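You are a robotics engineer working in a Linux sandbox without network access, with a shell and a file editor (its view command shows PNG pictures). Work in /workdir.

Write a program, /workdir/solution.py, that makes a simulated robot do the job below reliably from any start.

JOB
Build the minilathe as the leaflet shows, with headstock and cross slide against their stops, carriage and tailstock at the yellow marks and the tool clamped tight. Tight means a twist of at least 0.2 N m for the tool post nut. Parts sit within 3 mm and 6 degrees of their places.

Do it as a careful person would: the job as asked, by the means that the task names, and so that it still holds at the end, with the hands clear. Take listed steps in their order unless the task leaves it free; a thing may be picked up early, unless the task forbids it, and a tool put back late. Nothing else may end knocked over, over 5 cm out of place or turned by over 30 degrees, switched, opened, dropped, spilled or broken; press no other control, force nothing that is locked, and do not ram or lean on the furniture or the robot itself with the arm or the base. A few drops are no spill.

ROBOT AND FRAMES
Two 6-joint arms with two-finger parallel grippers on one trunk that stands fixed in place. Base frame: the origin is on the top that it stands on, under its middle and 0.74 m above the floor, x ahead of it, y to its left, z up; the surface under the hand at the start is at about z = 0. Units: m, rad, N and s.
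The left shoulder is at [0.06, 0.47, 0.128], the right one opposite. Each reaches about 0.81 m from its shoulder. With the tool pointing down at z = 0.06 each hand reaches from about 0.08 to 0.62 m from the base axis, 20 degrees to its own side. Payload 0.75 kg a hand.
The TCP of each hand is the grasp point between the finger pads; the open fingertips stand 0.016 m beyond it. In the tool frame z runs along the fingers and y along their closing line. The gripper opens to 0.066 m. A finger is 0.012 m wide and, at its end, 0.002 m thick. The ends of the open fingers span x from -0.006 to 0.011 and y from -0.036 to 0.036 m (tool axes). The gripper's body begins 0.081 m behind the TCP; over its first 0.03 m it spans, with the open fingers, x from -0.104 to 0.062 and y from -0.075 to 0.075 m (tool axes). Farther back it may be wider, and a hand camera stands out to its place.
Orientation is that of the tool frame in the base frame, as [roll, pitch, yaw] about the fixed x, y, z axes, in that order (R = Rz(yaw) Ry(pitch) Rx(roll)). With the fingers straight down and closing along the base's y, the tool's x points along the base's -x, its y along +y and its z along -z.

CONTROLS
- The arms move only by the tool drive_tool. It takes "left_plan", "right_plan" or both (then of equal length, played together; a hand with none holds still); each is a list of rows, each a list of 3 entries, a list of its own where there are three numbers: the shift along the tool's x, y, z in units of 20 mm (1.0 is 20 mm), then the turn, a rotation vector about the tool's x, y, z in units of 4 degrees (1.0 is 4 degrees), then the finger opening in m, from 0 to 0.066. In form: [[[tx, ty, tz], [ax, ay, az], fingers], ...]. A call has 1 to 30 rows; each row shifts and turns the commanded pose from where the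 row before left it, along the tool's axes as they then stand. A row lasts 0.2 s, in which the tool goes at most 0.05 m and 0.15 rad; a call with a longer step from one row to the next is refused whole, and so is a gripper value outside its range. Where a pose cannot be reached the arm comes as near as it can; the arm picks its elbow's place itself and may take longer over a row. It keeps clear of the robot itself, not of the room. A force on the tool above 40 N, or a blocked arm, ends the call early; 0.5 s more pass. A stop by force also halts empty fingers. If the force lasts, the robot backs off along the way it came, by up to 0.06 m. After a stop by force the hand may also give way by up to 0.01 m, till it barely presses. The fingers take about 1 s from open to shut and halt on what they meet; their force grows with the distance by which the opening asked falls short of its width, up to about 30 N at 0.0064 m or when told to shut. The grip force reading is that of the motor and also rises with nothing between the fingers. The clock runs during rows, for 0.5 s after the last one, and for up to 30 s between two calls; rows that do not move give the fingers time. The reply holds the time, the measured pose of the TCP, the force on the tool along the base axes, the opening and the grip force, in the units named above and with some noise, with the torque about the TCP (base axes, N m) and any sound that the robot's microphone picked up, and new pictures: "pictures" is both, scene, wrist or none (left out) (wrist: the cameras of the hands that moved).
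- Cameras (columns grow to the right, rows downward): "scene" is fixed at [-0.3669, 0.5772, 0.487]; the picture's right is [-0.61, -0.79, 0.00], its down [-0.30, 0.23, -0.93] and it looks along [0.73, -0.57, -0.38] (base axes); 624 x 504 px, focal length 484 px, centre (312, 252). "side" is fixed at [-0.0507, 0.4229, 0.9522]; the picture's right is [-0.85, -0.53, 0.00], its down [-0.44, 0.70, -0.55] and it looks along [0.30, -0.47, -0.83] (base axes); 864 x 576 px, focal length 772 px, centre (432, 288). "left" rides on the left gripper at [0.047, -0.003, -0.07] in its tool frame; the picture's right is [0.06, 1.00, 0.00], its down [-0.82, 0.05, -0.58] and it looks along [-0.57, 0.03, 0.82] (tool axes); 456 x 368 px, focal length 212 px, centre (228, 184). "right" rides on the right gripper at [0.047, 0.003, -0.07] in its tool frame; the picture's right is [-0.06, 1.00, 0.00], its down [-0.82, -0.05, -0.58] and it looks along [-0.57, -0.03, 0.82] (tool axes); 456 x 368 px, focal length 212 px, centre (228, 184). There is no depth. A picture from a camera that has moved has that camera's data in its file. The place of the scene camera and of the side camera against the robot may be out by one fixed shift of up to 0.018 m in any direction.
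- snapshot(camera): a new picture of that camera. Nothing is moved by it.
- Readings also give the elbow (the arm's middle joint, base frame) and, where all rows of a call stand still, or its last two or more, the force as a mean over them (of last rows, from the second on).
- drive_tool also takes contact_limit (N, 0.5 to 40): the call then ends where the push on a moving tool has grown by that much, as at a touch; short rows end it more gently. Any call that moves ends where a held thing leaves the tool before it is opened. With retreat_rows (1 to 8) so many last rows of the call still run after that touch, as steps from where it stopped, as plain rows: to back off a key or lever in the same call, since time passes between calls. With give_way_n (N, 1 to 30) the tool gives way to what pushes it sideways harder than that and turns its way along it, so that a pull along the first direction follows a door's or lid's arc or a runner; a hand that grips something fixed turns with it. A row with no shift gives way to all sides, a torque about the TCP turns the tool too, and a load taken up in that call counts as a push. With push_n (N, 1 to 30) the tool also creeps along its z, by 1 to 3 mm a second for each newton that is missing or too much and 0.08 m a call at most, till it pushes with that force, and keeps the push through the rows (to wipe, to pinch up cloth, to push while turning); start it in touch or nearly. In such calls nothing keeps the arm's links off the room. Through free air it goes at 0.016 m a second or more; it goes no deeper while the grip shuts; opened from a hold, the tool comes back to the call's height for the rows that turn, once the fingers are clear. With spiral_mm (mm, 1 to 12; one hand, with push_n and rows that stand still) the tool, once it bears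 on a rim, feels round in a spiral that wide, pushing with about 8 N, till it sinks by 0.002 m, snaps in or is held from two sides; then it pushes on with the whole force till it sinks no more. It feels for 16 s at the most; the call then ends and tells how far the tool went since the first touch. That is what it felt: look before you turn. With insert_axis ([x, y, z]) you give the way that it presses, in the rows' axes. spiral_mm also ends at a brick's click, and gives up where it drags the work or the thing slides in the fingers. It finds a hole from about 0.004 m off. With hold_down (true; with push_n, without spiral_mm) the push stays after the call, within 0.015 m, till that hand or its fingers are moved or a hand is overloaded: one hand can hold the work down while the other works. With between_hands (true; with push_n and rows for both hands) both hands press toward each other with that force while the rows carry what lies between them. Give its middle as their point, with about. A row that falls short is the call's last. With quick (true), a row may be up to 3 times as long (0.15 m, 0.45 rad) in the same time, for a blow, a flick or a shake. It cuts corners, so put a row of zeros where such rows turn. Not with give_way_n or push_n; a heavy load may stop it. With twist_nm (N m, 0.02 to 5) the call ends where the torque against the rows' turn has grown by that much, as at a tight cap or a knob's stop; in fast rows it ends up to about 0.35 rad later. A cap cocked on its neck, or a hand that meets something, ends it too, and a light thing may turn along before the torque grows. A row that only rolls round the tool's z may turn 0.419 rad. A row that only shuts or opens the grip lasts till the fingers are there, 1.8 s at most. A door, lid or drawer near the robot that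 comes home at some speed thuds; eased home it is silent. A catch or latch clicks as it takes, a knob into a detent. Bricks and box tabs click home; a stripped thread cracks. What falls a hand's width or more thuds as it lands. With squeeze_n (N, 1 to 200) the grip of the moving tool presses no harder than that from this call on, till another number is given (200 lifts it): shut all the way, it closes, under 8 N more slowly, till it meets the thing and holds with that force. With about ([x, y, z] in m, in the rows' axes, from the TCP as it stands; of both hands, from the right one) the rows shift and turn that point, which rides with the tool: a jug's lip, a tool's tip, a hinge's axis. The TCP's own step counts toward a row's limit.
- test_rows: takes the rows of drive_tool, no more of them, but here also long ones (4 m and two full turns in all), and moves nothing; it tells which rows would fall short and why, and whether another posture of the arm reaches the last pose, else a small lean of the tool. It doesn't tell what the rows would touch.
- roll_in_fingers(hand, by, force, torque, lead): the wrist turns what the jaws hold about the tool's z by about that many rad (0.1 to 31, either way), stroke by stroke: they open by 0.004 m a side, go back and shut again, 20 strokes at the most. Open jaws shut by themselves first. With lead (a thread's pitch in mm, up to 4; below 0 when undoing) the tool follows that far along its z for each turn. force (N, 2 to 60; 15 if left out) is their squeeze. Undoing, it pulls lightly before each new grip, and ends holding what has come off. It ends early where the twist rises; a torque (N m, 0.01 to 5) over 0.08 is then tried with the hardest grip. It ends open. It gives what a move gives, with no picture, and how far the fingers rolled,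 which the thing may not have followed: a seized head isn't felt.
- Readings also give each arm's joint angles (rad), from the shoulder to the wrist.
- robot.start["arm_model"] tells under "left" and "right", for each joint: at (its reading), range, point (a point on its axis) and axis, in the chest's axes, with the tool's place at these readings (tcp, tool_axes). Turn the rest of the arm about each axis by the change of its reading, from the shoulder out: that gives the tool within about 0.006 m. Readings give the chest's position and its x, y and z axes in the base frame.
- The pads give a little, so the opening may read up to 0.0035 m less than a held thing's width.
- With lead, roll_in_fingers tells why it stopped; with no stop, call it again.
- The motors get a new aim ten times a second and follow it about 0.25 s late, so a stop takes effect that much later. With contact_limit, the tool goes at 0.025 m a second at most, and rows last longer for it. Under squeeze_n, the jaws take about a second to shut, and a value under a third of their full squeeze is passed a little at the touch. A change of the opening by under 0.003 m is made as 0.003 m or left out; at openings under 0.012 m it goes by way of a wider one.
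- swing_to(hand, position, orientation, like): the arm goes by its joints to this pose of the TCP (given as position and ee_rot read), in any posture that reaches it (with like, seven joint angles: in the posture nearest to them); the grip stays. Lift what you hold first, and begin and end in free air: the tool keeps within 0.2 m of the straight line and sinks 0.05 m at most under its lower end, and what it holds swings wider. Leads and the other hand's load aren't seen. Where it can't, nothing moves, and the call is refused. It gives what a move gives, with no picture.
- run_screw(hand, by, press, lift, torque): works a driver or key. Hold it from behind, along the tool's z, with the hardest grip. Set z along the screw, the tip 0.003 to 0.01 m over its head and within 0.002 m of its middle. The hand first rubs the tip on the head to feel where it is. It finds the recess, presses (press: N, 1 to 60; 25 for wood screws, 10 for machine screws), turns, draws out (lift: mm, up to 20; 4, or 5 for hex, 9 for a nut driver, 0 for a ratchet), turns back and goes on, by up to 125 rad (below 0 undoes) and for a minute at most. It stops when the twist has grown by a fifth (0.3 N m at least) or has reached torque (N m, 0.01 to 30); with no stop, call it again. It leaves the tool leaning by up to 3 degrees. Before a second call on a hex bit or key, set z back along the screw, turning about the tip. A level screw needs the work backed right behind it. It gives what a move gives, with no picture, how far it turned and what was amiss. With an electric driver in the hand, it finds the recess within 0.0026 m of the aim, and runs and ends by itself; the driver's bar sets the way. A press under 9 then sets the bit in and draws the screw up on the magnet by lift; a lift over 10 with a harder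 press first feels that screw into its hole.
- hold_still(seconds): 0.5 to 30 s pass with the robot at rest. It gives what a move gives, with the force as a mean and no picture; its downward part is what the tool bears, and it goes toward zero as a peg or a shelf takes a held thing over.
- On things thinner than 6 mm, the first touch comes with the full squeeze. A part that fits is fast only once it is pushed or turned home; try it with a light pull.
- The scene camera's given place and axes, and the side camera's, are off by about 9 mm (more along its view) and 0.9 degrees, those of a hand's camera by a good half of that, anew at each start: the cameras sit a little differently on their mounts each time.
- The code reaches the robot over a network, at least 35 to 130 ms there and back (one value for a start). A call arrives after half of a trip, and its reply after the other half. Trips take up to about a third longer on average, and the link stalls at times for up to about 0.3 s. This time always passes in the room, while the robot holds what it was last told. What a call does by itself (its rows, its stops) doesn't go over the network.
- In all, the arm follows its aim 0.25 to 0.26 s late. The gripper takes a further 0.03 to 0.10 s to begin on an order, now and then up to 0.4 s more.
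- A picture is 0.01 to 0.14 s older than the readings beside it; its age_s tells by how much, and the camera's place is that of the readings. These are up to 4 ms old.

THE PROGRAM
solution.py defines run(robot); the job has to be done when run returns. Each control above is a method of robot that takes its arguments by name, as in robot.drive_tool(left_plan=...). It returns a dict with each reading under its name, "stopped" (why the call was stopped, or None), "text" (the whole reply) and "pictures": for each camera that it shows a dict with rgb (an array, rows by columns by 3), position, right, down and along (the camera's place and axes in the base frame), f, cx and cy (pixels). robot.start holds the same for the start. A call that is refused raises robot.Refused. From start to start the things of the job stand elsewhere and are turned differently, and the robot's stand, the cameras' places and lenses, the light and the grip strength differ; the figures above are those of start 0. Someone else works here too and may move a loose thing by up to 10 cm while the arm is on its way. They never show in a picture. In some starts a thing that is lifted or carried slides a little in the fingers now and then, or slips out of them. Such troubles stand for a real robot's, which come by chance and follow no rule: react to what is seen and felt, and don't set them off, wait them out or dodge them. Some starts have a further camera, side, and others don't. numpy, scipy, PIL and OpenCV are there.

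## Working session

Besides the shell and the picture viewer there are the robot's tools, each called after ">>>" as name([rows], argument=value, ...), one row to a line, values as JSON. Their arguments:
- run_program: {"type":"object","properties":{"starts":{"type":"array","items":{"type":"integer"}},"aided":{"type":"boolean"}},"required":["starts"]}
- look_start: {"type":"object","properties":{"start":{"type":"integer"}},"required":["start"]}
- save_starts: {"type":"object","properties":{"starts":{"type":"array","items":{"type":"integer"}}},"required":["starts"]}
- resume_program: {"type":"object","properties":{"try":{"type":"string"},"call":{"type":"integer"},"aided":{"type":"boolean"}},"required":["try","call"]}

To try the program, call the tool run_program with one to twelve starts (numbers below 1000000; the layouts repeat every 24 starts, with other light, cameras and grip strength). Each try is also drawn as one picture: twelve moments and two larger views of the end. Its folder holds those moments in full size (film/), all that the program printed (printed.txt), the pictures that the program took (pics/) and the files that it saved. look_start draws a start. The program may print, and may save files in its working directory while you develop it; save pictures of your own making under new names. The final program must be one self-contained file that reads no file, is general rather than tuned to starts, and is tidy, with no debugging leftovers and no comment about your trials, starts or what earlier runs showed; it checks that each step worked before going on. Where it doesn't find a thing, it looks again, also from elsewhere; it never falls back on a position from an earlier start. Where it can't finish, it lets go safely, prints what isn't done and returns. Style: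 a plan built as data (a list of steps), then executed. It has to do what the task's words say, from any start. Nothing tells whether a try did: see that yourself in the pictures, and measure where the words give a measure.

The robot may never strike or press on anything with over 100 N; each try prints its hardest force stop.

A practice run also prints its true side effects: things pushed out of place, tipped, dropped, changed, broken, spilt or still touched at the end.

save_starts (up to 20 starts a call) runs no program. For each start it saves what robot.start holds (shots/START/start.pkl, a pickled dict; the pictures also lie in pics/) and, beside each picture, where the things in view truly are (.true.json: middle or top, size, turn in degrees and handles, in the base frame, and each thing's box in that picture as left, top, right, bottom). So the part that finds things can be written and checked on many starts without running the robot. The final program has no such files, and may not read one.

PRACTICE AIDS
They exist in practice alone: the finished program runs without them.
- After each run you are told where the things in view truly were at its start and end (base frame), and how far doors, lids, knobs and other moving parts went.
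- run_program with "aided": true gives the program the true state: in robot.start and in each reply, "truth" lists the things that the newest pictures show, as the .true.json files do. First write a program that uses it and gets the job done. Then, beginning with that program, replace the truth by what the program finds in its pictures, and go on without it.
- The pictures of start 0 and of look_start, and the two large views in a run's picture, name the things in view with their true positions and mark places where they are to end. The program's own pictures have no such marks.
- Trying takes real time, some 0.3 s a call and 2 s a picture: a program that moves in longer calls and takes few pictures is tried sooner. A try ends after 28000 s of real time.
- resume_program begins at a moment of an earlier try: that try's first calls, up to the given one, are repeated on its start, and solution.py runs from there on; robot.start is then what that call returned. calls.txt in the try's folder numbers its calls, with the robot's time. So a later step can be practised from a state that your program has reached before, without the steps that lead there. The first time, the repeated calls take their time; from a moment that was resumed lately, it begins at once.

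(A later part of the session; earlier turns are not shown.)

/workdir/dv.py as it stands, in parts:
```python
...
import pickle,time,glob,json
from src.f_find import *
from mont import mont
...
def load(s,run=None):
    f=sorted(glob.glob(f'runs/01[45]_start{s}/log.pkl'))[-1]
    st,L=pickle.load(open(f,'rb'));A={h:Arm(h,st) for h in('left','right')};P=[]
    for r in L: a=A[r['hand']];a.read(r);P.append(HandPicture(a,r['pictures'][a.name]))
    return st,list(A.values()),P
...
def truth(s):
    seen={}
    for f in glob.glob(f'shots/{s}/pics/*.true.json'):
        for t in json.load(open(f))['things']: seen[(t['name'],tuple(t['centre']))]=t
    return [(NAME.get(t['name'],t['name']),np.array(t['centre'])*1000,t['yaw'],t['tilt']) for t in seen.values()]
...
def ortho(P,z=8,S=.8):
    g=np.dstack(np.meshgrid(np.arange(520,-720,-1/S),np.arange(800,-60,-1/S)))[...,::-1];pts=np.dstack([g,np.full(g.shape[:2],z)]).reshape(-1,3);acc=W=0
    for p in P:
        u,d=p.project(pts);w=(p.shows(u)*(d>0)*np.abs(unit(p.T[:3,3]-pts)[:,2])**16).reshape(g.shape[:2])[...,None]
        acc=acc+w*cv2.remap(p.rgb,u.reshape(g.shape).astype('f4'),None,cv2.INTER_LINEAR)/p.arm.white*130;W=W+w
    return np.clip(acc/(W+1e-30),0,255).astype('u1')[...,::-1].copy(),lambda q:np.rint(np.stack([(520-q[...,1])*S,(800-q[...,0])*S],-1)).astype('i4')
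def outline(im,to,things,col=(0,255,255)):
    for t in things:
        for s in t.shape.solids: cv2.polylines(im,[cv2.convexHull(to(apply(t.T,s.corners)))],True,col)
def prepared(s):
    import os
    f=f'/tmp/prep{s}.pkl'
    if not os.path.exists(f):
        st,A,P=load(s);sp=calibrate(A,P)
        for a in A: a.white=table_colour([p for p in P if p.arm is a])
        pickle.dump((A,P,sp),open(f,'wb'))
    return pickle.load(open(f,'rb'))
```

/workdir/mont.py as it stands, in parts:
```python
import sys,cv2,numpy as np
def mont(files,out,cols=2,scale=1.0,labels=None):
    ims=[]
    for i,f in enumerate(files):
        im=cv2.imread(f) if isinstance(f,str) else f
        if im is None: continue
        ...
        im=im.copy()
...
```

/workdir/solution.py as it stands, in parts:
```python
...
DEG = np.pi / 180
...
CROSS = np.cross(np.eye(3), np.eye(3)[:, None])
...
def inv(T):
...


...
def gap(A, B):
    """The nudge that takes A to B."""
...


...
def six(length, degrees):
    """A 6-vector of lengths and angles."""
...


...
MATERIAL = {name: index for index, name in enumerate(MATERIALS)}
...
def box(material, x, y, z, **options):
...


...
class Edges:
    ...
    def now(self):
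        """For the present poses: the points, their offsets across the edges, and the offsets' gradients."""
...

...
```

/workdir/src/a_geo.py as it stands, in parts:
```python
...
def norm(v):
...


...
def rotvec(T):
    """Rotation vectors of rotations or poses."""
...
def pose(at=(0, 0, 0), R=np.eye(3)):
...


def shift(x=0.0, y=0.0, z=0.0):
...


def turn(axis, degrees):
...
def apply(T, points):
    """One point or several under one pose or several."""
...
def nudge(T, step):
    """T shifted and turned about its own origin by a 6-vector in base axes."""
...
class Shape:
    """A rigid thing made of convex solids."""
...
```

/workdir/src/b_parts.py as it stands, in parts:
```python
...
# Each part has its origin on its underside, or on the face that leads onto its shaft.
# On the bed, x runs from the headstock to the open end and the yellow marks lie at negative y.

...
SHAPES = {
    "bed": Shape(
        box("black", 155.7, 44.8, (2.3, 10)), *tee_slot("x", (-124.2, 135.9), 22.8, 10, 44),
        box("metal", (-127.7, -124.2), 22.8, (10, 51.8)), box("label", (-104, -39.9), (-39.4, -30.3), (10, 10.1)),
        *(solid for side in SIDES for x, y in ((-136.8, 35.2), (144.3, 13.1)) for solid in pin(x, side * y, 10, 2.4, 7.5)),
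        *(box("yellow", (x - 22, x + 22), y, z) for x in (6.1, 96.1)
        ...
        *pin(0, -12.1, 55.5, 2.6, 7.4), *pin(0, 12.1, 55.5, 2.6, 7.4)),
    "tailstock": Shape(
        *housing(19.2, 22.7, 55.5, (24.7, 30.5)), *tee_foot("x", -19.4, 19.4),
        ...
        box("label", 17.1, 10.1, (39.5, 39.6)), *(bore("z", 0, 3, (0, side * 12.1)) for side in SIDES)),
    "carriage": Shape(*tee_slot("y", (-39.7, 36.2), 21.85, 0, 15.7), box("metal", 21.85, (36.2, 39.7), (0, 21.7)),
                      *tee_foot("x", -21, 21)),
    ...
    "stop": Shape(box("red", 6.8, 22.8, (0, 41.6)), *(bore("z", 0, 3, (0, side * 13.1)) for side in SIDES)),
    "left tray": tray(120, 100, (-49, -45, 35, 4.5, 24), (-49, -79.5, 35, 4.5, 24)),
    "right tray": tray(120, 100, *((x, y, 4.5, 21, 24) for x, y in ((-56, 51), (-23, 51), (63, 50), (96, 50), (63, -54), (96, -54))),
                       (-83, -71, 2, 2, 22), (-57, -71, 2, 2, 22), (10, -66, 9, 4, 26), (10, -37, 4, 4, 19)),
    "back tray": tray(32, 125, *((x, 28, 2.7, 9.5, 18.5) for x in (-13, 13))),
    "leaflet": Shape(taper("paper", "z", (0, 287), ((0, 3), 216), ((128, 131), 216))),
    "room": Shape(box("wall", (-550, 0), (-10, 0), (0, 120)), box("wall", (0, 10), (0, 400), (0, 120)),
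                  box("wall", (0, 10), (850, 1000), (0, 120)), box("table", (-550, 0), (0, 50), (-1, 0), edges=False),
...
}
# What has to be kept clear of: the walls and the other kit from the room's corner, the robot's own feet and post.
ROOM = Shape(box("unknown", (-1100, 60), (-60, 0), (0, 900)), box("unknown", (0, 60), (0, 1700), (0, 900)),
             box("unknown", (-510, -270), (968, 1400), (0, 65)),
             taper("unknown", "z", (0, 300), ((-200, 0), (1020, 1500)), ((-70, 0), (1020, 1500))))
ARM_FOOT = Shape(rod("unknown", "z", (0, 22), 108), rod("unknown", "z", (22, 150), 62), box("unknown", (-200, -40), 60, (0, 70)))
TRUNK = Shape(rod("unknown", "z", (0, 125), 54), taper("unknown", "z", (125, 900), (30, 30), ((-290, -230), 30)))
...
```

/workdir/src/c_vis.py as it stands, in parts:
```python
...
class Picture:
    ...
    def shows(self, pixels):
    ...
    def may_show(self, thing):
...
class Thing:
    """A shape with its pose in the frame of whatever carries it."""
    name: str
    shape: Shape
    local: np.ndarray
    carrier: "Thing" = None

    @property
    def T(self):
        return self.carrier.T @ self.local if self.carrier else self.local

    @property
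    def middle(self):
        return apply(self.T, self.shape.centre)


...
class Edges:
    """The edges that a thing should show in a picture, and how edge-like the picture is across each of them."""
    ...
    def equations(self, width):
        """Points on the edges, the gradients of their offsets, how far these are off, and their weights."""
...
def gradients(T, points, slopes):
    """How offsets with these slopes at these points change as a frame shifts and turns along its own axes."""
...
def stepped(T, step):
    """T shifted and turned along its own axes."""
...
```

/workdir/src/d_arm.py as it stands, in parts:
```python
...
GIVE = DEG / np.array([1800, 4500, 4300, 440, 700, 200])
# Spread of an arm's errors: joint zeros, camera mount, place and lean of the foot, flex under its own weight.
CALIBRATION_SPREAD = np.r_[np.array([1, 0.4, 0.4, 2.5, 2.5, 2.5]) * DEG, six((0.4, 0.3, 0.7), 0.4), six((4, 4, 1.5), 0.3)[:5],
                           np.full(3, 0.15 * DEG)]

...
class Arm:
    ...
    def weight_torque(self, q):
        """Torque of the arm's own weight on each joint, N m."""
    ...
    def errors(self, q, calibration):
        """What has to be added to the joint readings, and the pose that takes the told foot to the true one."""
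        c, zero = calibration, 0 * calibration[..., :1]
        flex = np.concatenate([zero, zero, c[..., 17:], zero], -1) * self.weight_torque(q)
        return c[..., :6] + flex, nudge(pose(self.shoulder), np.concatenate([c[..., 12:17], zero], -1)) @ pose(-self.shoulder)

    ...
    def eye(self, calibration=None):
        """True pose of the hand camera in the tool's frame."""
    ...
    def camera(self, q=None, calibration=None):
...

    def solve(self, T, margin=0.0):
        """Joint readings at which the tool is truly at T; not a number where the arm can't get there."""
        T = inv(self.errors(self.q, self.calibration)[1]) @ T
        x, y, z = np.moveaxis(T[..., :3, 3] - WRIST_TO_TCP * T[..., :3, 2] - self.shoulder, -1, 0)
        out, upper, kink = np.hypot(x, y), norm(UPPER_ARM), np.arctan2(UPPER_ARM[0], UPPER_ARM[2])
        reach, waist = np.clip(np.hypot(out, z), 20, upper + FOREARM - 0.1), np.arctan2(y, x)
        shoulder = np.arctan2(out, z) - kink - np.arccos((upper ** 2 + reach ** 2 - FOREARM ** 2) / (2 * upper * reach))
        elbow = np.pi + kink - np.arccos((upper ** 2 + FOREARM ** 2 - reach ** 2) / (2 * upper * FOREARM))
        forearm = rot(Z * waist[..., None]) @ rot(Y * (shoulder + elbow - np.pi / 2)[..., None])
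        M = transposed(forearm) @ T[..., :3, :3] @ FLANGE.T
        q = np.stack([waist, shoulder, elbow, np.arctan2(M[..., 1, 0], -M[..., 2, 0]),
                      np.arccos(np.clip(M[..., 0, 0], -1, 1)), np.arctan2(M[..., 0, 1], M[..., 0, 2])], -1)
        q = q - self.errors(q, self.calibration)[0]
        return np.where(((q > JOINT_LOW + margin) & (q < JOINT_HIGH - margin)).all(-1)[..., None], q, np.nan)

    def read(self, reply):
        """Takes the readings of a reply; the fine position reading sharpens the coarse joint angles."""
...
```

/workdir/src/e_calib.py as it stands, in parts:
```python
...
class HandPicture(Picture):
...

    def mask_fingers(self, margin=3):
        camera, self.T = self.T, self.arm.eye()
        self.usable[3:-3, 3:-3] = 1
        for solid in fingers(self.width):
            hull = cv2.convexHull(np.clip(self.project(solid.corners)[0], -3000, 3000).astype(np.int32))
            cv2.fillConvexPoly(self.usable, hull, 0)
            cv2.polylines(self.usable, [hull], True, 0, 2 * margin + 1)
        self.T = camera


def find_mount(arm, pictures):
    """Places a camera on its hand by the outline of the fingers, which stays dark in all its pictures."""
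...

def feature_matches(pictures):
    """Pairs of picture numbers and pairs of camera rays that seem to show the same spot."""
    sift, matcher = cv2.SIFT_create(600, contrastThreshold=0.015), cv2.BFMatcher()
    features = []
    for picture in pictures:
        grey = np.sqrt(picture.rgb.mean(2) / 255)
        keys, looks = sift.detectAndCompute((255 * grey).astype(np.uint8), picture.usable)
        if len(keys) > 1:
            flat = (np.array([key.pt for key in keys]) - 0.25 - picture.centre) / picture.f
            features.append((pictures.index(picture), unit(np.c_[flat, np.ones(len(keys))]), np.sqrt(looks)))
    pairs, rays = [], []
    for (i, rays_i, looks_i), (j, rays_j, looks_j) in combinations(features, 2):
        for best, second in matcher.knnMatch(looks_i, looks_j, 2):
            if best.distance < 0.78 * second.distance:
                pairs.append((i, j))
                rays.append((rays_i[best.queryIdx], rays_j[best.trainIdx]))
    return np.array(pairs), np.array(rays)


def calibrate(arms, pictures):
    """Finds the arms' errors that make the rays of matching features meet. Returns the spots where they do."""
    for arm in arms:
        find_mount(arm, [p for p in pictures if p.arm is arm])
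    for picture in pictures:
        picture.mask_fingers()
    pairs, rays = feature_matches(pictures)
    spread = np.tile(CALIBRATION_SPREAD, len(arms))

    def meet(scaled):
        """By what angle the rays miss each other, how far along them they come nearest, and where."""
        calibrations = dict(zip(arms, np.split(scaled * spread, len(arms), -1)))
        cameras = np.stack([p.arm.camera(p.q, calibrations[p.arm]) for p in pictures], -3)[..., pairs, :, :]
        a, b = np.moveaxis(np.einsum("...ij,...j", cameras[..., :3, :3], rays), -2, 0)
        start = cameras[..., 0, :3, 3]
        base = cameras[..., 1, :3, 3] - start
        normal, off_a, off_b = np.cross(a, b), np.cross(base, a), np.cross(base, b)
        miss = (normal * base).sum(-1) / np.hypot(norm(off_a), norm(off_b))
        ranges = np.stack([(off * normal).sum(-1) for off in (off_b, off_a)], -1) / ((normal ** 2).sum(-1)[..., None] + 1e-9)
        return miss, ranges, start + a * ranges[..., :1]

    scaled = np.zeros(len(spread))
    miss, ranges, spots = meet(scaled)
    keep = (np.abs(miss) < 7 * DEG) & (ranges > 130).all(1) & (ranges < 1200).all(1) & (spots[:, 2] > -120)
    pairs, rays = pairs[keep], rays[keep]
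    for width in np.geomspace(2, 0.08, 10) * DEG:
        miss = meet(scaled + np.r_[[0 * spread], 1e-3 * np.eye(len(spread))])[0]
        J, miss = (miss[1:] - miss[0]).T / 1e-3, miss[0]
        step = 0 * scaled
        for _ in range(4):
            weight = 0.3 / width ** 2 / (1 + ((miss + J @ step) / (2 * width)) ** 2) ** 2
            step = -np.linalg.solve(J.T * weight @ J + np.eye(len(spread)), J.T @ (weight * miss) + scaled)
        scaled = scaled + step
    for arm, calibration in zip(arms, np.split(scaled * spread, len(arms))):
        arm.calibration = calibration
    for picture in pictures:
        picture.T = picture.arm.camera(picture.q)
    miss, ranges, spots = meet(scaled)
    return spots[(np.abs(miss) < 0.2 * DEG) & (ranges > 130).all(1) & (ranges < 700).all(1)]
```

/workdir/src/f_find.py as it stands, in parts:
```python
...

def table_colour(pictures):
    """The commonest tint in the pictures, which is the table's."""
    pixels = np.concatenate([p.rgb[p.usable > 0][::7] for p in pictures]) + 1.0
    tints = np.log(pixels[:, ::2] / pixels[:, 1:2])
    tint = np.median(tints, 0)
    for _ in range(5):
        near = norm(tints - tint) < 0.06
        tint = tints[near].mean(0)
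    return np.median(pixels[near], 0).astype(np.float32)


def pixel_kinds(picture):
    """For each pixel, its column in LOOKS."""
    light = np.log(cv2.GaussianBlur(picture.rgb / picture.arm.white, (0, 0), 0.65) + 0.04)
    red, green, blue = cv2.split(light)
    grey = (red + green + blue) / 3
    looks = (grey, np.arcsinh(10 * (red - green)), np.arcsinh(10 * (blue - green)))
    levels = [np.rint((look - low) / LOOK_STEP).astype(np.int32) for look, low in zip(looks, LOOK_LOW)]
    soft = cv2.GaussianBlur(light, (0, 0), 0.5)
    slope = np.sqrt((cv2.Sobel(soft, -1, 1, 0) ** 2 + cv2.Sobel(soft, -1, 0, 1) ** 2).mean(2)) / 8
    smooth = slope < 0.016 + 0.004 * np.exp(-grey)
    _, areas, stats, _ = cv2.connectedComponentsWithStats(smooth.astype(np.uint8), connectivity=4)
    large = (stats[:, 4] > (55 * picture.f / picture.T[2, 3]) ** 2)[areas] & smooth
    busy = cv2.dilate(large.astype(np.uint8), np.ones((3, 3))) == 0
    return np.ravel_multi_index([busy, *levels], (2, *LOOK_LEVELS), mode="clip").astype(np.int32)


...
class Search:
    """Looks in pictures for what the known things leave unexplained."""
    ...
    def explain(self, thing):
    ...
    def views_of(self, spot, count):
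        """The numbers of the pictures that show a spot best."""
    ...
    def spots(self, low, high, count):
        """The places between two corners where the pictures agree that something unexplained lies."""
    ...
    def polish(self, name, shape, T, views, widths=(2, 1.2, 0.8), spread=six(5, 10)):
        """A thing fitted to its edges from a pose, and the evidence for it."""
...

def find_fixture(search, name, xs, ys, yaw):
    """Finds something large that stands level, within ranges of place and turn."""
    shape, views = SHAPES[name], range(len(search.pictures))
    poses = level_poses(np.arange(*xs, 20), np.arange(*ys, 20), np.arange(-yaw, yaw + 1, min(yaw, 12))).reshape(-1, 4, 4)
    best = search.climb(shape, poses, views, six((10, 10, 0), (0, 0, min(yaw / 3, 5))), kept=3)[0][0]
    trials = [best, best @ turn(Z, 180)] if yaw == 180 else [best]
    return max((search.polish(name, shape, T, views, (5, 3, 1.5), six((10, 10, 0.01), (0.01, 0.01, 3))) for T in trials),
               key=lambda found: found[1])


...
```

View /workdir/v/a.png

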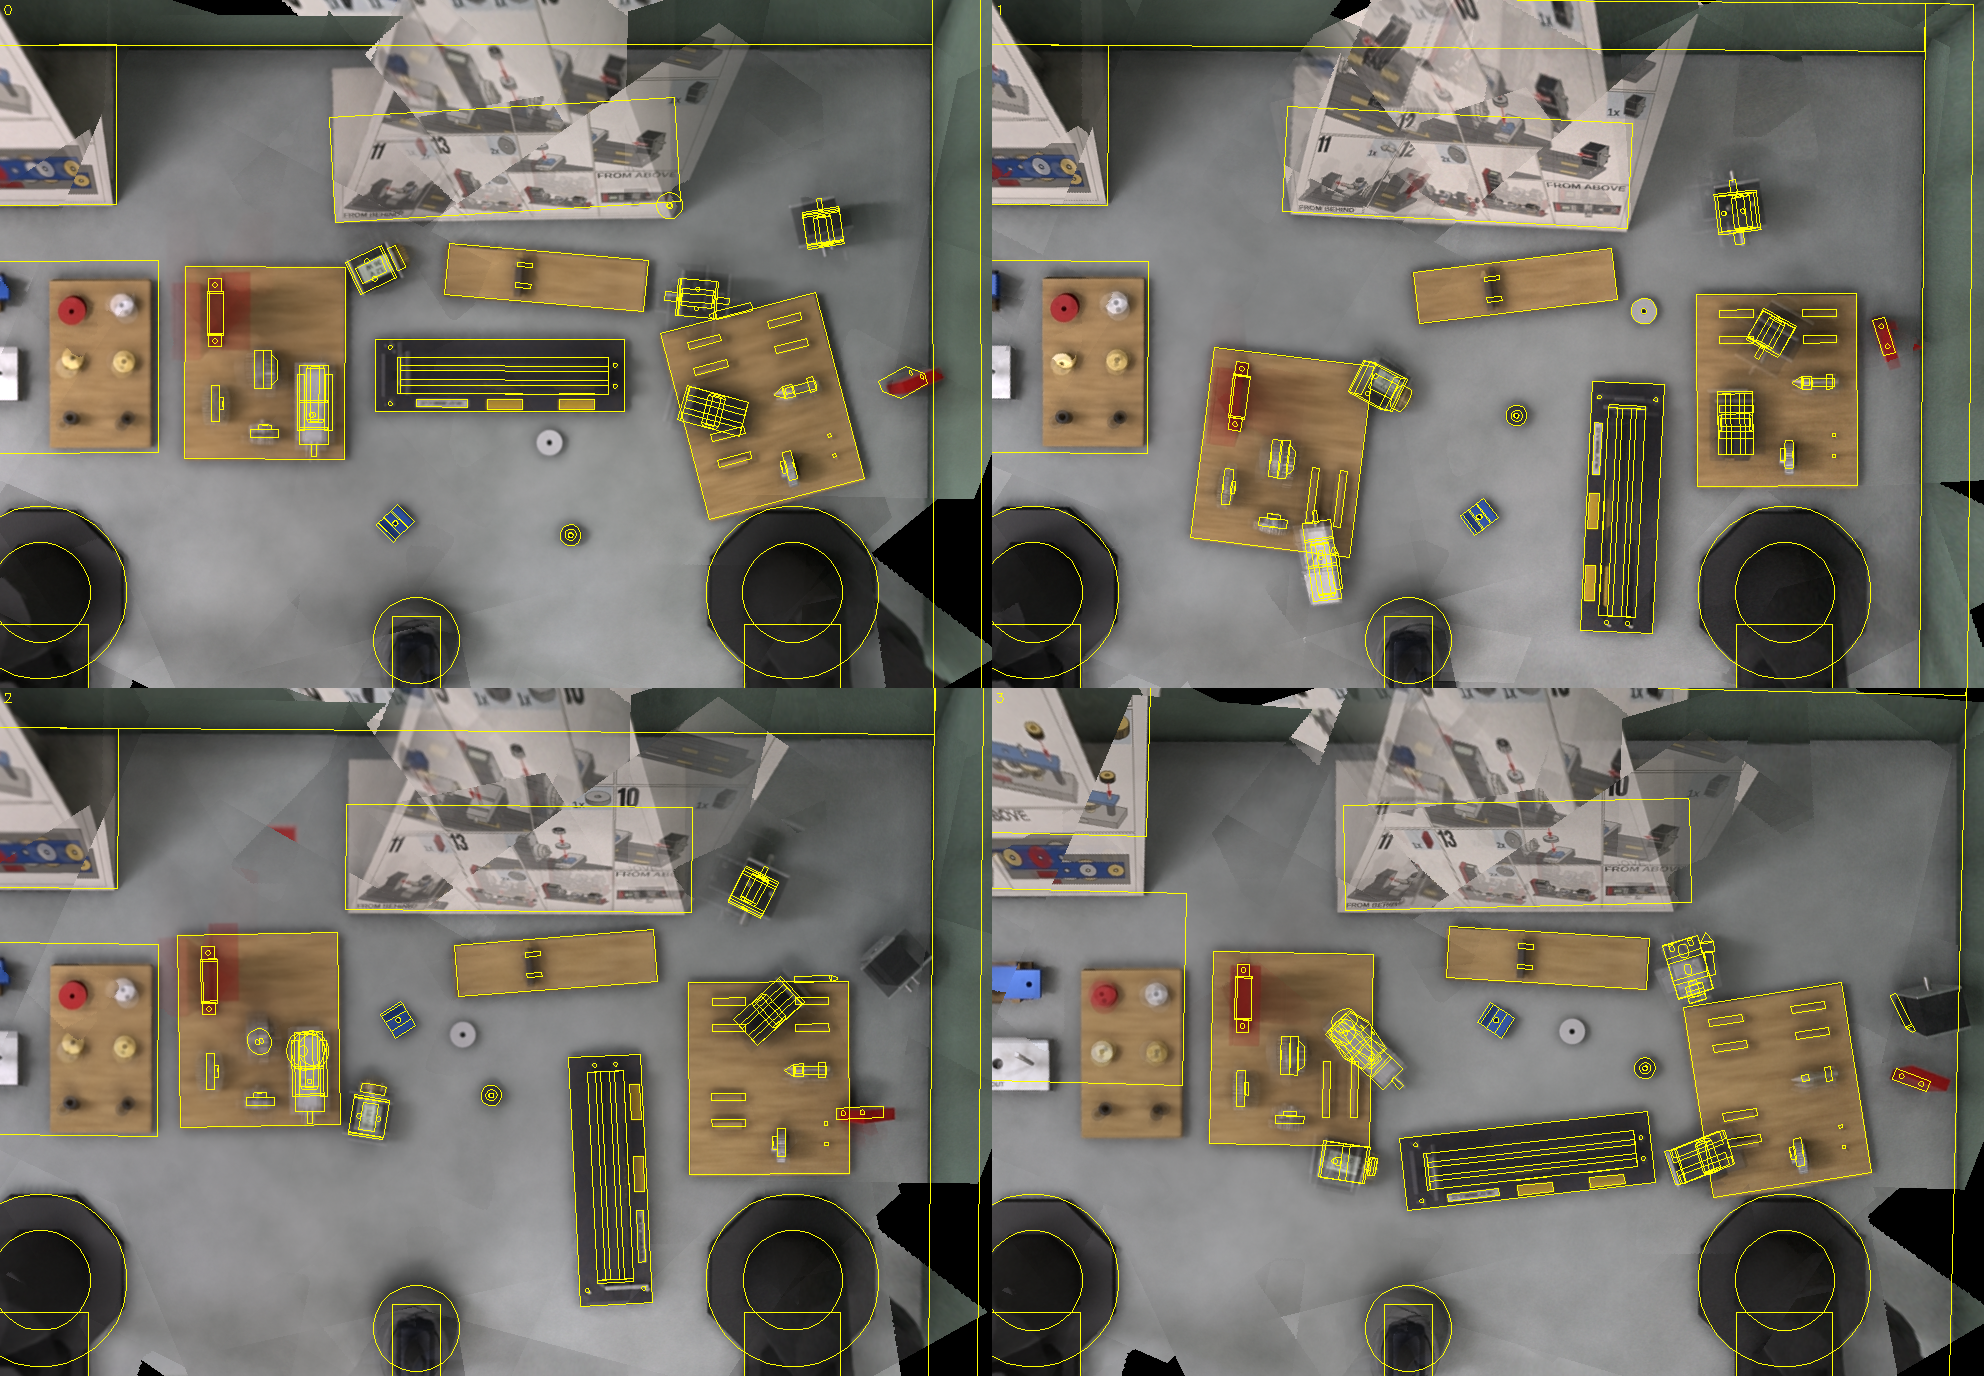

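```bash
cd /workdir
python3 - <<'E'
import re
p='src/d_arm.py';s=open(p).read()
s=s.replace('''# Spread of an arm's errors: joint zeros, camera mount, place and lean of the foot, flex under its own weight.
CALIBRATION_SPREAD = np.r_[np.array([1, 0.4, 0.4, 2.5, 2.5, 2.5]) * DEG, six((0.4, 0.3, 0.7), 0.4), six((4, 4, 1.5), 0.3)[:5],
                           np.full(3, 0.15 * DEG)]''','''# Spread of an arm's errors: joint zeros, camera mount, place and lean of the foot, flex under its own weight, and a
# rest in each joint that changes with the posture.
POSTURE_SPREAD = np.array([0.05, 0.05, 0.05, 0.1, 0.1, 0.1]) * DEG
CALIBRATION_SPREAD = np.r_[np.array([1, 0.4, 0.4, 2.5, 2.5, 2.5]) * DEG, six((0.4, 0.3, 0.7), 0.4), six((4, 4, 1.5), 0.3)[:5],
                           np.full(3, 0.15 * DEG), POSTURE_SPREAD]''')
s=s.replace('''c[..., 17:], zero], -1) * self.weight_torque(q)
        return c[..., :6] + flex, nudge(pose(self.shoulder), np.concatenate([c[..., 12:17], zero], -1)) @ pose(-self.shoulder)''','''c[..., 17:20], zero], -1) * self.weight_torque(q)
        foot = nudge(pose(self.shoulder), np.concatenate([c[..., 12:17], zero], -1)) @ pose(-self.shoulder)
        return c[..., :6] + c[..., 20:] + flex, foot''')
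s=s.replace('''    def solve(self, T, margin=0.0):''','''    @property
    def T(self):
        """What the hand holds is placed against its camera."""
        return self.camera()

    def solve(self, T, margin=0.0):''')
open(p,'w').write(s)
p='src/e_calib.py';s=open(p).read()
s=s.replace('''Returns the spots where they do."""
    for arm in arms:
        find_mount(arm, [p for p in pictures if p.arm is arm])
    for picture in pictures:
        picture.mask_fingers()
''','''Returns their covariance."""
    for arm in arms:
        own = [p for p in pictures if p.arm is arm]
        find_mount(arm, own)
        for picture in own:
            picture.mask_fingers()
        arm.white = table_colour(own)
''')
s=s.replace("spread = np.tile(CALIBRATION_SPREAD, len(arms))","spread = np.tile(np.r_[CALIBRATION_SPREAD[:-6], np.zeros(6)], len(arms))")
s=s.replace('''            step = -np.linalg.solve(J.T * weight @ J + np.eye(len(spread)), J.T @ (weight * miss) + scaled)''','''            H = J.T * weight @ J
            step = -np.linalg.solve(H + np.eye(len(spread)), J.T @ (weight * miss) + scaled)''')
s=s[:s.index("    miss, ranges, spots = meet(scaled)\n    return spots")]+"    return np.linalg.inv(H / 9 + np.eye(len(spread))) * np.outer(spread, spread)\n"
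f=open('src/f_find.py').read()
tc=f[f.index('def table_colour'):f.index('def pixel_kinds')]
open('src/f_find.py','w').write(f.replace(tc,''))
s=s.replace('def feature_matches',tc+'def feature_matches')
open(p,'w').write(s)
E
cat > src/g_world.py <<'E'
from src.f_find import *  # dev


# ---------------------------------------------------------------- what is where

class World:
    """The known things and the arms' errors, all kept up to date from pictures by one Kalman filter."""

    def __init__(self, arms, covariance):
        size = len(CALIBRATION_SPREAD)
        self.slots = {arm: slice(n * size, (n + 1) * size) for n, arm in enumerate(arms)}
        self.postures = {arm: arm.q + np.pi for arm in arms}
        self.covariance, self.things = covariance, []

    def put(self, thing, T, spread, carrier=None, frame=None):
        """Starts afresh on a thing, at a pose that is known to within a spread."""
        if thing not in self.slots:
            self.slots[thing] = slice(len(self.covariance), len(self.covariance) + 6)
            self.covariance = np.pad(self.covariance, (0, 6))
        if thing not in self.things:
            self.things.append(thing)
        self.covariance[self.slots[thing]] = self.covariance[:, self.slots[thing]] = 0
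        thing.carrier, thing.local = carrier, inv(carrier.T) @ T if carrier else T
        self.loosen(thing, spread, frame)

    def loosen(self, thing, spread, frame=None):
        """Allows for a thing's having moved, by a spread along its own axes or those of a frame."""
        M = np.eye(4) if frame is None else inv(thing.T) @ frame
        R = M[:3, :3]
        steps = np.block([[R, np.tensordot(M[:3, 3], CROSS, 1) @ R], [0 * R, R]]) * spread
        self.covariance[self.slots[thing], self.slots[thing]] += steps @ steps.T

    def change_posture(self, arm, q):
        """The part of an arm's errors that goes with its posture fades as it moves."""
        kept = np.exp(-0.02 - norm(q - self.postures[arm]) / (40 * DEG))
        slot = slice(self.slots[arm].stop - 6, self.slots[arm].stop)
        self.postures[arm], arm.calibration = q, np.r_[arm.calibration[:-6], kept * arm.calibration[-6:]]
        self.covariance[slot] *= kept
        self.covariance[:, slot] *= kept
        self.covariance[slot, slot] += (1 - kept ** 2) * np.diag(POSTURE_SPREAD ** 2)

    def jacobian(self, picture, thing, points, slopes):
        """How offsets across a thing's edges change with the filter's state."""
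        J = np.zeros((len(points), len(self.covariance)))
        while isinstance(thing, Thing):
            J[:, self.slots[thing]] = gradients(thing.T, points, slopes)
            thing = thing.carrier
        if thing is not picture.arm:
            J[:, self.slots[picture.arm]] = -gradients(picture.T, points, slopes) @ picture.sway
        return J

    def see(self, picture, things):
        """Corrects the state by some things' edges in a picture. Returns how well it bears out each one that it shows."""
        arm = picture.arm
        self.change_posture(arm, picture.q)
        scene = [t for t in self.things if picture.may_show(t)]
        things = [t for t in things if t in scene]
        before, calibration = {t: t.local for t in self.things}, arm.calibration

        def move(step):
            arm.calibration = calibration + step[self.slots[arm]]
            picture.T = arm.camera(picture.q)
            for thing, local in before.items():
                thing.local = stepped(local, step[self.slots[thing]])

        def doubt(edges):
            points, _, slopes = edges.now()
            J = self.jacobian(picture, edges.thing, points, slopes)
            return np.clip(np.sqrt((J @ self.covariance * J).sum(1).mean()), 1.3, 6)

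        def settle(found, widths, step):
            for share in (0, 0, 0.3, 0.6, 1, 1):
                H, b = 0 * self.covariance, 0 * step
                for edges, width in zip(found, widths):
                    points, slopes, away, weights = edges.equations(width ** (1 - share) * 0.7 ** share)
                    J = self.jacobian(picture, edges.thing, points, slopes)
                    H, b = H + J.T * weights @ J, b + J.T @ (weights * away)
                covariance = np.linalg.solve(np.eye(len(H)) + self.covariance @ H, self.covariance)
                step = covariance @ (b + H @ step)
                move(step)
            return step, covariance

        zero, support = np.zeros(len(self.covariance)), {}
        move(zero)
        first = [e for e in (Edges(picture, t, scene, 14) for t in things) if e.trust.sum() > 8]
        while True:
            step, covariance = settle(first, [doubt(e) for e in first], zero)
            found = [Edges(picture, e.thing, scene, 4) if np.abs(e.now()[1]).max() > 2.5 else e for e in first]
            if found != first:
                step, covariance = settle([e for e in found if len(e)], np.ones(len(found)), step)
            support.update((e.thing, e.support()) for e in found)
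            if all(support[e.thing] > LEAST_SUPPORT for e in first):
                self.covariance = (covariance + covariance.T) / 2
                return support
            first = [e for e in first if support[e.thing] > LEAST_SUPPORT]
            move(zero)


LEAST_SUPPORT = 0.3
E
python3 - <<'E'
p='/workdir/src/e_calib.py';s=open(p).read()
s=s.replace('''    def mask_fingers(self''','''    @cached_property
    def sway(self):
        """How the camera shifts and turns along its own axes with each of the arm's errors."""
        steps = np.diag(CALIBRATION_SPREAD * 1e-3)
        changes = inv(self.arm.camera(self.q)) @ self.arm.camera(self.q, self.arm.calibration + steps)
        return gap(np.eye(4), changes).T / np.diag(steps)

    def mask_fingers(self''')
open(p,'w').write(s)
p='/workdir/dv.py';s=open(p).read()
s=s.replace("from src.f_find import *","from src.g_world import *").replace("""        for a in A: a.white=table_colour([p for p in P if p.arm is a])\n""","")
open(p,'w').write(s)
p='/workdir/src/b_parts.py';s=open(p).read()
s=s.replace('''ROOM = Shape(box("unknown", (-1100, 60), (-60, 0), (0, 900)), box("unknown", (0, 60), (0, 1700), (0, 900)),''','''ROOM = Shape(box("wall", (-1100, 60), (-60, 0), (0, 900)), box("wall", (0, 60), (0, 1700), (0, 900)),''')
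s=s.replace('''# What has to be kept clear of''','''# Where the trays' cradles hold their parts.
CRADLES = {
    "left tray": [("guard", shift(62.9, 61.3, 11.8) @ turn(Z, -90)), ("gear", shift(-50, 52, 32.7) @ turn(X, -90)),
                  ("chuck", shift(-8, 12.7, 34.9) @ turn(X, 90)), ("wheel", shift(-77.5, 0, 28.9) @ turn(Y, -90))],
    "right tray": [("centre", shift(10, -71.6, 27.4) @ turn(X, -90)), ("wheel", shift(-80, -4.2, 28.9) @ turn(X, 90))],
    "back tray": [("tool", shift(0.2, 28.1, 18.7) @ turn(Z, -90))],
}
# What has to be kept clear of''')
open(p,'w').write(s)
E
rm -f /tmp/prep*.pkl
cat > t26.py <<'E'
# fixtures + cradles + EKF pass; caches /tmp/w{s}.pkl
from dv import *
import sys
FIX=[("room",(690,800),(-740,-580),4),("leaflet",(460,620),(-220,80),12),("bed",(80,480),(-380,120),180),("left tray",(200,450),(80,280),24),("right tray",(200,450),(-540,-320),24),("back tray",(380,540),(-320,-40),24)]
for s in map(int,sys.argv[1:]):
    A,P,cov=prepared(s);t0=time.time();known=[Thing('foot',ARM_FOOT,shift(*a.shoulder[:2])) for a in A]+[Thing('trunk',TRUNK,shift())]
    W=World(A,cov)
    for t in known: W.put(t,t.T,six(0,0))
    S=Search(P,known);msg=f'{s} ';F=[]
    for n,*r in FIX:
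        t,e=find_fixture(S,n,*r)
        if n=='room': t=Thing('room',ROOM,t.T);msg+=f'room {t.T[:2,3].round()} {rotvec(t.T)[2]/DEG:.1f};'
        elif n!='leaflet': F.append(t)
        S.explain(t);W.put(t,t.T,six((2,2,0),(0,0,1))*(t in F))
    N=[]
    for tray in F[1:]:
        for n,L in CRADLES[tray.name]:
            t,e=S.polish(n,SHAPES[n],tray.T@L,S.views_of(apply(tray.T@L,SHAPES[n].centre),8));W.put(t,t.T,six(1.5,3));N.append((t,tray,L,e))
    t1=time.time();sup={}
    for p in P:
        for t,v in W.see(p,F+[n[0] for n in N]).items(): sup.setdefault(t,[]).append(v)
    for a in A: W.change_posture(a,a.q+9)
    for p in P: p.T=p.arm.camera(p.q)
    tr=truth(s);b=[x for x in tr if x[0]=='bed'][0]
    print(msg,'t %.1f %.1f'%(t1-t0,time.time()-t1),'bed err',F[0].T[:2,3]-b[1][:2],'%.2f'%((rotvec(F[0].T)[2]/DEG-b[2]+180)%360-180),' '.join('%.2f'%np.median(sup[t]) for t in F))
    print('   ',' '.join(f'{t.name} e{e:.0f} s{np.median(sup.get(t,0)):.2f} {apply(inv(tray.T@L)@t.T,t.shape.centre)-t.shape.centre}' for t,tray,L,e in N))
    pickle.dump((A,P,W),open(f'/tmp/w{s}.pkl','wb'))
E
export OMP_NUM_THREADS=1; (python3 t26.py 0 1 2 3 4 5 > /tmp/o1 2>&1 &  python3 t26.py 6 7 8 10 13 17 > /tmp/o2 2>&1; wait); cat /tmp/o1 /tmp/o2
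```

```text
0 room [ 746. -636.] 0.5; t 8.3 1.7 bed err [2.65 2.72] 0.46 0.90 0.66 0.63 0.72
    guard e4138 s0.88 [-1.19 -0.89 -1.11] gear e720 s0.85 [-1.33  0.49  0.72] chuck e731 s0.89 [-1.18 -0.43 -0.38] wheel e644 s0.90 [-0.43  0.55  0.95] centre e352 s0.72 [-0.08  1.16  0.06] wheel e602 s0.82 [-0.01  0.97 -0.93] tool e378 s0.91 [-0.05 -0.71 -0.21]
1 room [ 745. -645.] 0.1; t 4.8 1.9 bed err [-0.93 -0.46] -0.07 0.85 0.65 0.57 0.69
    guard e4258 s0.82 [-0.78 -0.46  0.28] gear e627 s0.75 [-0.64 -0.73  0.22] chuck e603 s0.77 [-0.57  0.79 -0.24] wheel e568 s0.78 [1.43 0.32 0.21] centre e398 s0.61 [-0.23  0.03  1.01] wheel e373 s0.76 [-0.31  2.02 -1.07] tool e377 s0.89 [ 0.48 -0.63 -0.06]
2 room [ 730. -645.] -2.7; t 4.4 1.4 bed err [-1.15  1.75] -0.02 0.92 0.78 0.59 0.80
    guard e5412 s0.87 [-0.63 -1.    0.01] gear e923 s0.87 [-1.01 -0.64  0.06] chuck e845 s0.87 [-0.79  0.62  0.22] wheel e705 s0.88 [0.3  0.02 0.52] centre e410 s0.72 [-0.62 -0.07  0.4 ] wheel e581 s0.83 [-0.75  1.03 -0.9 ] tool e486 s0.91 [ 0.45 -1.25  0.78]
3 room [ 751. -688.] 0.3; t 4.3 1.3 bed err [4.92 3.71] 0.43 0.90 0.64 0.66 0.70
    guard e1839 s0.86 [-1.54 -1.16 -0.76] gear e774 s0.82 [-1.21 -0.06  1.22] chuck e1022 s0.79 [-0.9   0.07 -0.72] wheel e648 s0.83 [0.65 0.93 0.98] centre e158 s0.73 [-0.75 -0.01 -0.02] wheel e222 s0.83 [-0.44  2.73 -1.64] tool e447 s0.90 [ 0.2  -1.23 -0.24]
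4 room [ 736. -646.] -0.4; t 5.7 1.7 bed err [-1.85 -1.13] -0.67 0.90 0.62 0.69 0.78
    guard e3661 s0.86 [-0.92 -0.6  -0.64] gear e847 s0.82 [-1.03  0.16  0.39] chuck e1139 s0.83 [-0.79  0.02 -0.08] wheel e607 s0.86 [ 0.02 -0.08  0.79] centre e398 s0.64 [-0.63  0.41  0.52] wheel e565 s0.80 [-0.6   1.22 -0.78] tool e497 s0.93 [-0.6   0.   -0.13]
5 room [ 735. -649.] -0.5; t 4.8 1.3 bed err [-2.03 -1.87] -0.49 0.88 0.59 0.68 0.74
    guard e4490 s0.85 [-1.79  0.42 -1.82] gear e884 s0.79 [0.63 0.08 1.  ] chuck e970 s0.76 [ 1.24 -0.69 -0.93] wheel e678 s0.81 [-0.67  0.84 -1.04] centre e431 s0.67 [-0.02  0.03  0.46] wheel e591 s0.79 [-0.22  0.97 -1.  ] tool e385 s0.88 [ 0.17  0.31 -0.64]
6 room [ 716. -631.] 1.7; t 5.7 1.4 bed err [0.54 3.13] 0.71 0.89 0.64 0.70 0.76
    guard e3173 s0.88 [-1.1  -0.43 -0.46] gear e867 s0.85 [-0.07  0.14  0.52] chuck e1010 s0.85 [ 0.1   0.07 -0.51] wheel e655 s0.87 [-0.11  0.72 -0.2 ] centre e375 s0.70 [-0.73  0.98  0.16] wheel e320 s0.79 [ 2.25  2.21 -0.87] tool e560 s0.93 [-0.53 -0.76 -0.18]
7 room [ 739. -649.] -0.7; t 5.9 1.6 bed err [5.06 2.21] -0.73 0.84 0.69 0.59 0.77
    guard e4978 s0.85 [-0.37 -0.99  0.4 ] gear e595 s0.79 [-0.97 -0.5  -0.8 ] chuck e764 s0.78 [-0.97  0.93  0.67] wheel e658 s0.80 [ 1.35 -0.8   0.72] centre e355 s0.59 [ 1.83 -3.21  0.85] wheel e512 s0.74 [-0.91  1.25 -1.36] tool e522 s0.89 [ 0.18 -0.4   0.32]
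8 room [ 767. -727.] -4.4; t 5.1 1.5 bed err [2.8  0.42] 0.55 0.81 0.66 0.65 0.63
    guard e2835 s0.82 [-0.92 -1.58 -0.01] gear e860 s0.78 [-1.55 -0.68  0.38] chuck e1041 s0.77 [-1.39  0.47 -0.42] wheel e643 s0.79 [0.81 0.62 1.32] centre e297 s0.59 [0.13 0.33 0.45] wheel e298 s0.72 [ 0.58  2.35 -0.83] tool e386 s0.85 [ 0.24 -0.6   0.11]
10 room [ 733. -648.] -0.5; t 4.5 1.4 bed err [-3.6  -1.93] -0.96 0.91 0.70 0.70 0.73
    guard e3442 s0.88 [-1.76 -0.25  0.28] gear e797 s0.87 [-0.56 -0.41  1.86] chuck e950 s0.87 [-0.43  0.18 -1.3 ] wheel e680 s0.88 [0.9  1.32 0.58] centre e416 s0.75 [ 0.14 -0.3   0.62] wheel e666 s0.87 [-0.77  1.18 -0.96] tool e409 s0.92 [ 0.77 -0.13  0.02]
13 room [ 743. -648.] -0.4; t 5.7 1.4 bed err [ 0.39 -1.71] -0.27 0.86 0.68 0.62 0.75
    guard e4617 s0.83 [-0.57 -0.82  0.74] gear e704 s0.69 [-0.65 -1.05 -0.21] chuck e660 s0.76 [-0.49  1.15  0.2 ] wheel e615 s0.80 [ 1.69 -0.05  0.41] centre e342 s0.62 [0.15 0.24 0.45] wheel e555 s0.78 [-0.28  1.71 -0.88] tool e415 s0.89 [ 0.5  -1.06  0.36]
17 room [ 789. -700.] -3.8; t 4.6 1.3 bed err [-2.17  1.54] 0.31 0.88 0.60 0.66 0.68
    guard e3429 s0.88 [-1.26 -0.23 -0.39] gear e925 s0.84 [-0.31 -0.44  0.3 ] chuck e790 s0.84 [ 0.04  0.15 -0.34] wheel e698 s0.83 [ 0.63  0.29 -0.35] centre e442 s0.71 [-0.52  0.44  0.52] wheel e303 s0.82 [ 1.26  2.34 -1.19] tool e464 s0.91 [ 0.19 -0.58 -0.41]
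```

```bash
cd /workdir && python3 - <<'E'
p='src/b_parts.py';s=open(p).read()
i=s.index('    "room": Shape(');j=s.index('}\n# Where the trays')
s=s[:i]+s[j:]
open(p,'w').write(s)
p='src/f_find.py';s=open(p).read()
s=s.replace('''def find_fixture(''','''def find_room(search):
    """Places the room by where the table's colour gives way to the walls', ahead and to the right."""
    def wall(points):
        points = np.insert(points, [2, 2], (0, 1), -1)
        gains = sum(search.gains(n, points @ lens.T, MATERIAL["wall"])[0] for n, lens in enumerate(search.lenses))
        return np.cumsum(gains.sum(1)).argmin()

    out, along = np.arange(500, 850, 2.0), np.linspace(200, 560, 60)
    grid = np.stack(np.meshgrid(out, along, indexing="ij"), -1)
    return Thing("room", ROOM, shift(out[wall(grid * (1, -1))], -out[wall(grid[..., ::-1] * (1, -1))]))


def find_fixture(''')
open(p,'w').write(s)
s=open('t26.py').read()
s=s.replace('("room",(690,800),(-740,-580),4),','').replace('''        if n=='room': t=Thing('room',ROOM,t.T);msg+=f'room {t.T[:2,3].round()} {rotvec(t.T)[2]/DEG:.1f};'
        elif n''','''        if n''').replace("    N=[]\n","    N=[];t=find_room(S);W.put(t,t.T,six(0,0));msg+=f'room {t.T[:2,3].round()}'\n").replace("    print('   ',","    0 and print('   ',")
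open('t26.py','w').write(s)
E
export OMP_NUM_THREADS=1; (python3 t26.py 0 1 2 3 4 5 > /tmp/o1 2>&1 &  python3 t26.py 6 7 8 10 13 17 > /tmp/o2 2>&1; wait); cat /tmp/o1 /tmp/o2
cat > t27.py <<'E'
from dv import *
import sys
out=[]
for s in map(int,sys.argv[1:]):
    A,P,W=pickle.load(open(f'/tmp/w{s}.pkl','rb'));t0=time.time()
    S=Search(P,W.things);room=[t for t in W.things if t.name=='room'][0].T
    sp=S.spots((-20,room[1,3]),(room[0,3],room[1,3]+965),30);tr=[x for x in truth(s) if x[0] in('headstock','tailstock','motor','carriage','slide','post','ring','stop')]
    print(s,len(sp),' '.join(f'{n}:{norm(sp[:,:2]-c[:2]).argmin()}({norm(sp[:,:2]-c[:2]).min():.0f})' for n,c,*_ in tr),'%.1f'%(time.time()-t0))
    im,to=ortho(P);outline(im,to,W.things)
    for k,x in enumerate(sp): cv2.putText(im,str(k),tuple(to(x).tolist()),0,.5,(0,0,255),2)
    out.append(im)
mont(out[:4],'v/a.png',2)
E
python3 t27.py 1 8 13 17 0 2 3 4 5 6 7 10
```

```text
0 room [ 742. -638.] t 6.8 2.0 bed err [2.67 2.72] 0.46 0.90 0.66 0.63 0.68
1 room [ 746. -644.] t 5.5 2.1 bed err [-0.97 -0.46] -0.08 0.85 0.65 0.56 0.69
2 room [ 742. -642.] t 5.4 2.0 bed err [-1.15  1.74] -0.01 0.92 0.78 0.59 0.80
3 room [ 746. -690.] t 5.4 2.0 bed err [4.99 3.79] 0.45 0.89 0.64 0.66 0.70
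4 room [ 736. -644.] t 3.8 1.3 bed err [-1.85 -1.14] -0.67 0.89 0.62 0.68 0.78
5 room [ 734. -646.] t 3.5 1.6 bed err [-2.05 -1.87] -0.49 0.88 0.59 0.67 0.75
6 room [ 694. -640.] t 6.5 1.9 bed err [0.53 3.14] 0.71 0.89 0.62 0.69 0.76
7 room [ 750. -646.] t 5.6 2.2 bed err [5.07 2.24] -0.73 0.84 0.70 0.59 0.77
8 room [ 698. -694.] t 5.0 1.9 bed err [2.73 0.46] 0.55 0.82 0.66 0.66 0.63
10 room [ 732. -644.] t 6.1 2.0 bed err [-3.56 -1.82] -0.97 0.90 0.71 0.70 0.74
13 room [ 744. -644.] t 4.3 1.2 bed err [ 0.39 -1.74] -0.27 0.87 0.68 0.61 0.75
17 room [ 740. -692.] t 3.6 1.4 bed err [-2.23  1.57] 0.30 0.88 0.60 0.67 0.68
1 30 headstock:5(13) motor:1(11) carriage:3(11) slide:2(7) post:0(6) ring:25(87) tailstock:7(23) stop:8(17) 1.5
8 30 headstock:5(14) motor:0(15) carriage:3(21) slide:10(16) post:1(8) ring:5(97) tailstock:7(21) stop:11(11) 1.6
13 30 headstock:8(40) motor:1(1) carriage:4(9) slide:2(11) post:0(4) ring:24(2) tailstock:10(45) stop:7(9) 1.8
17 30 headstock:5(22) motor:3(23) carriage:4(3) slide:0(23) post:2(4) ring:21(4) tailstock:7(27) stop:8(8) 1.3
0 30 headstock:4(9) motor:3(5) carriage:0(23) slide:11(7) post:1(11) ring:8(2) tailstock:6(10) stop:5(9) 1.5
2 30 headstock:4(23) motor:6(18) carriage:3(17) slide:0(4) post:2(9) ring:17(4) tailstock:8(23) stop:7(5) 1.2
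3 30 headstock:1(18) motor:2(18) carriage:3(18) slide:5(23) post:0(9) ring:25(4) tailstock:7(16) stop:6(9) 1.6
4 30 headstock:7(17) motor:1(16) carriage:2(8) slide:3(31) post:0(6) ring:24(4) tailstock:6(15) stop:9(7) 1.2
5 30 headstock:3(11) motor:5(13) carriage:0(13) slide:12(26) post:1(10) ring:19(3) tailstock:8(22) stop:7(13) 1.4
6 30 headstock:4(27) motor:1(17) carriage:3(2) slide:7(21) post:0(7) ring:22(4) tailstock:5(7) stop:6(5) 1.5
7 30 headstock:3(19) motor:2(7) carriage:0(20) slide:8(22) post:1(4) ring:3(134) tailstock:5(14) stop:10(15) 1.7
10 30 headstock:2(15) motor:4(12) carriage:0(15) slide:11(3) post:1(2) ring:21(5) tailstock:6(32) stop:5(5) 1.2
```

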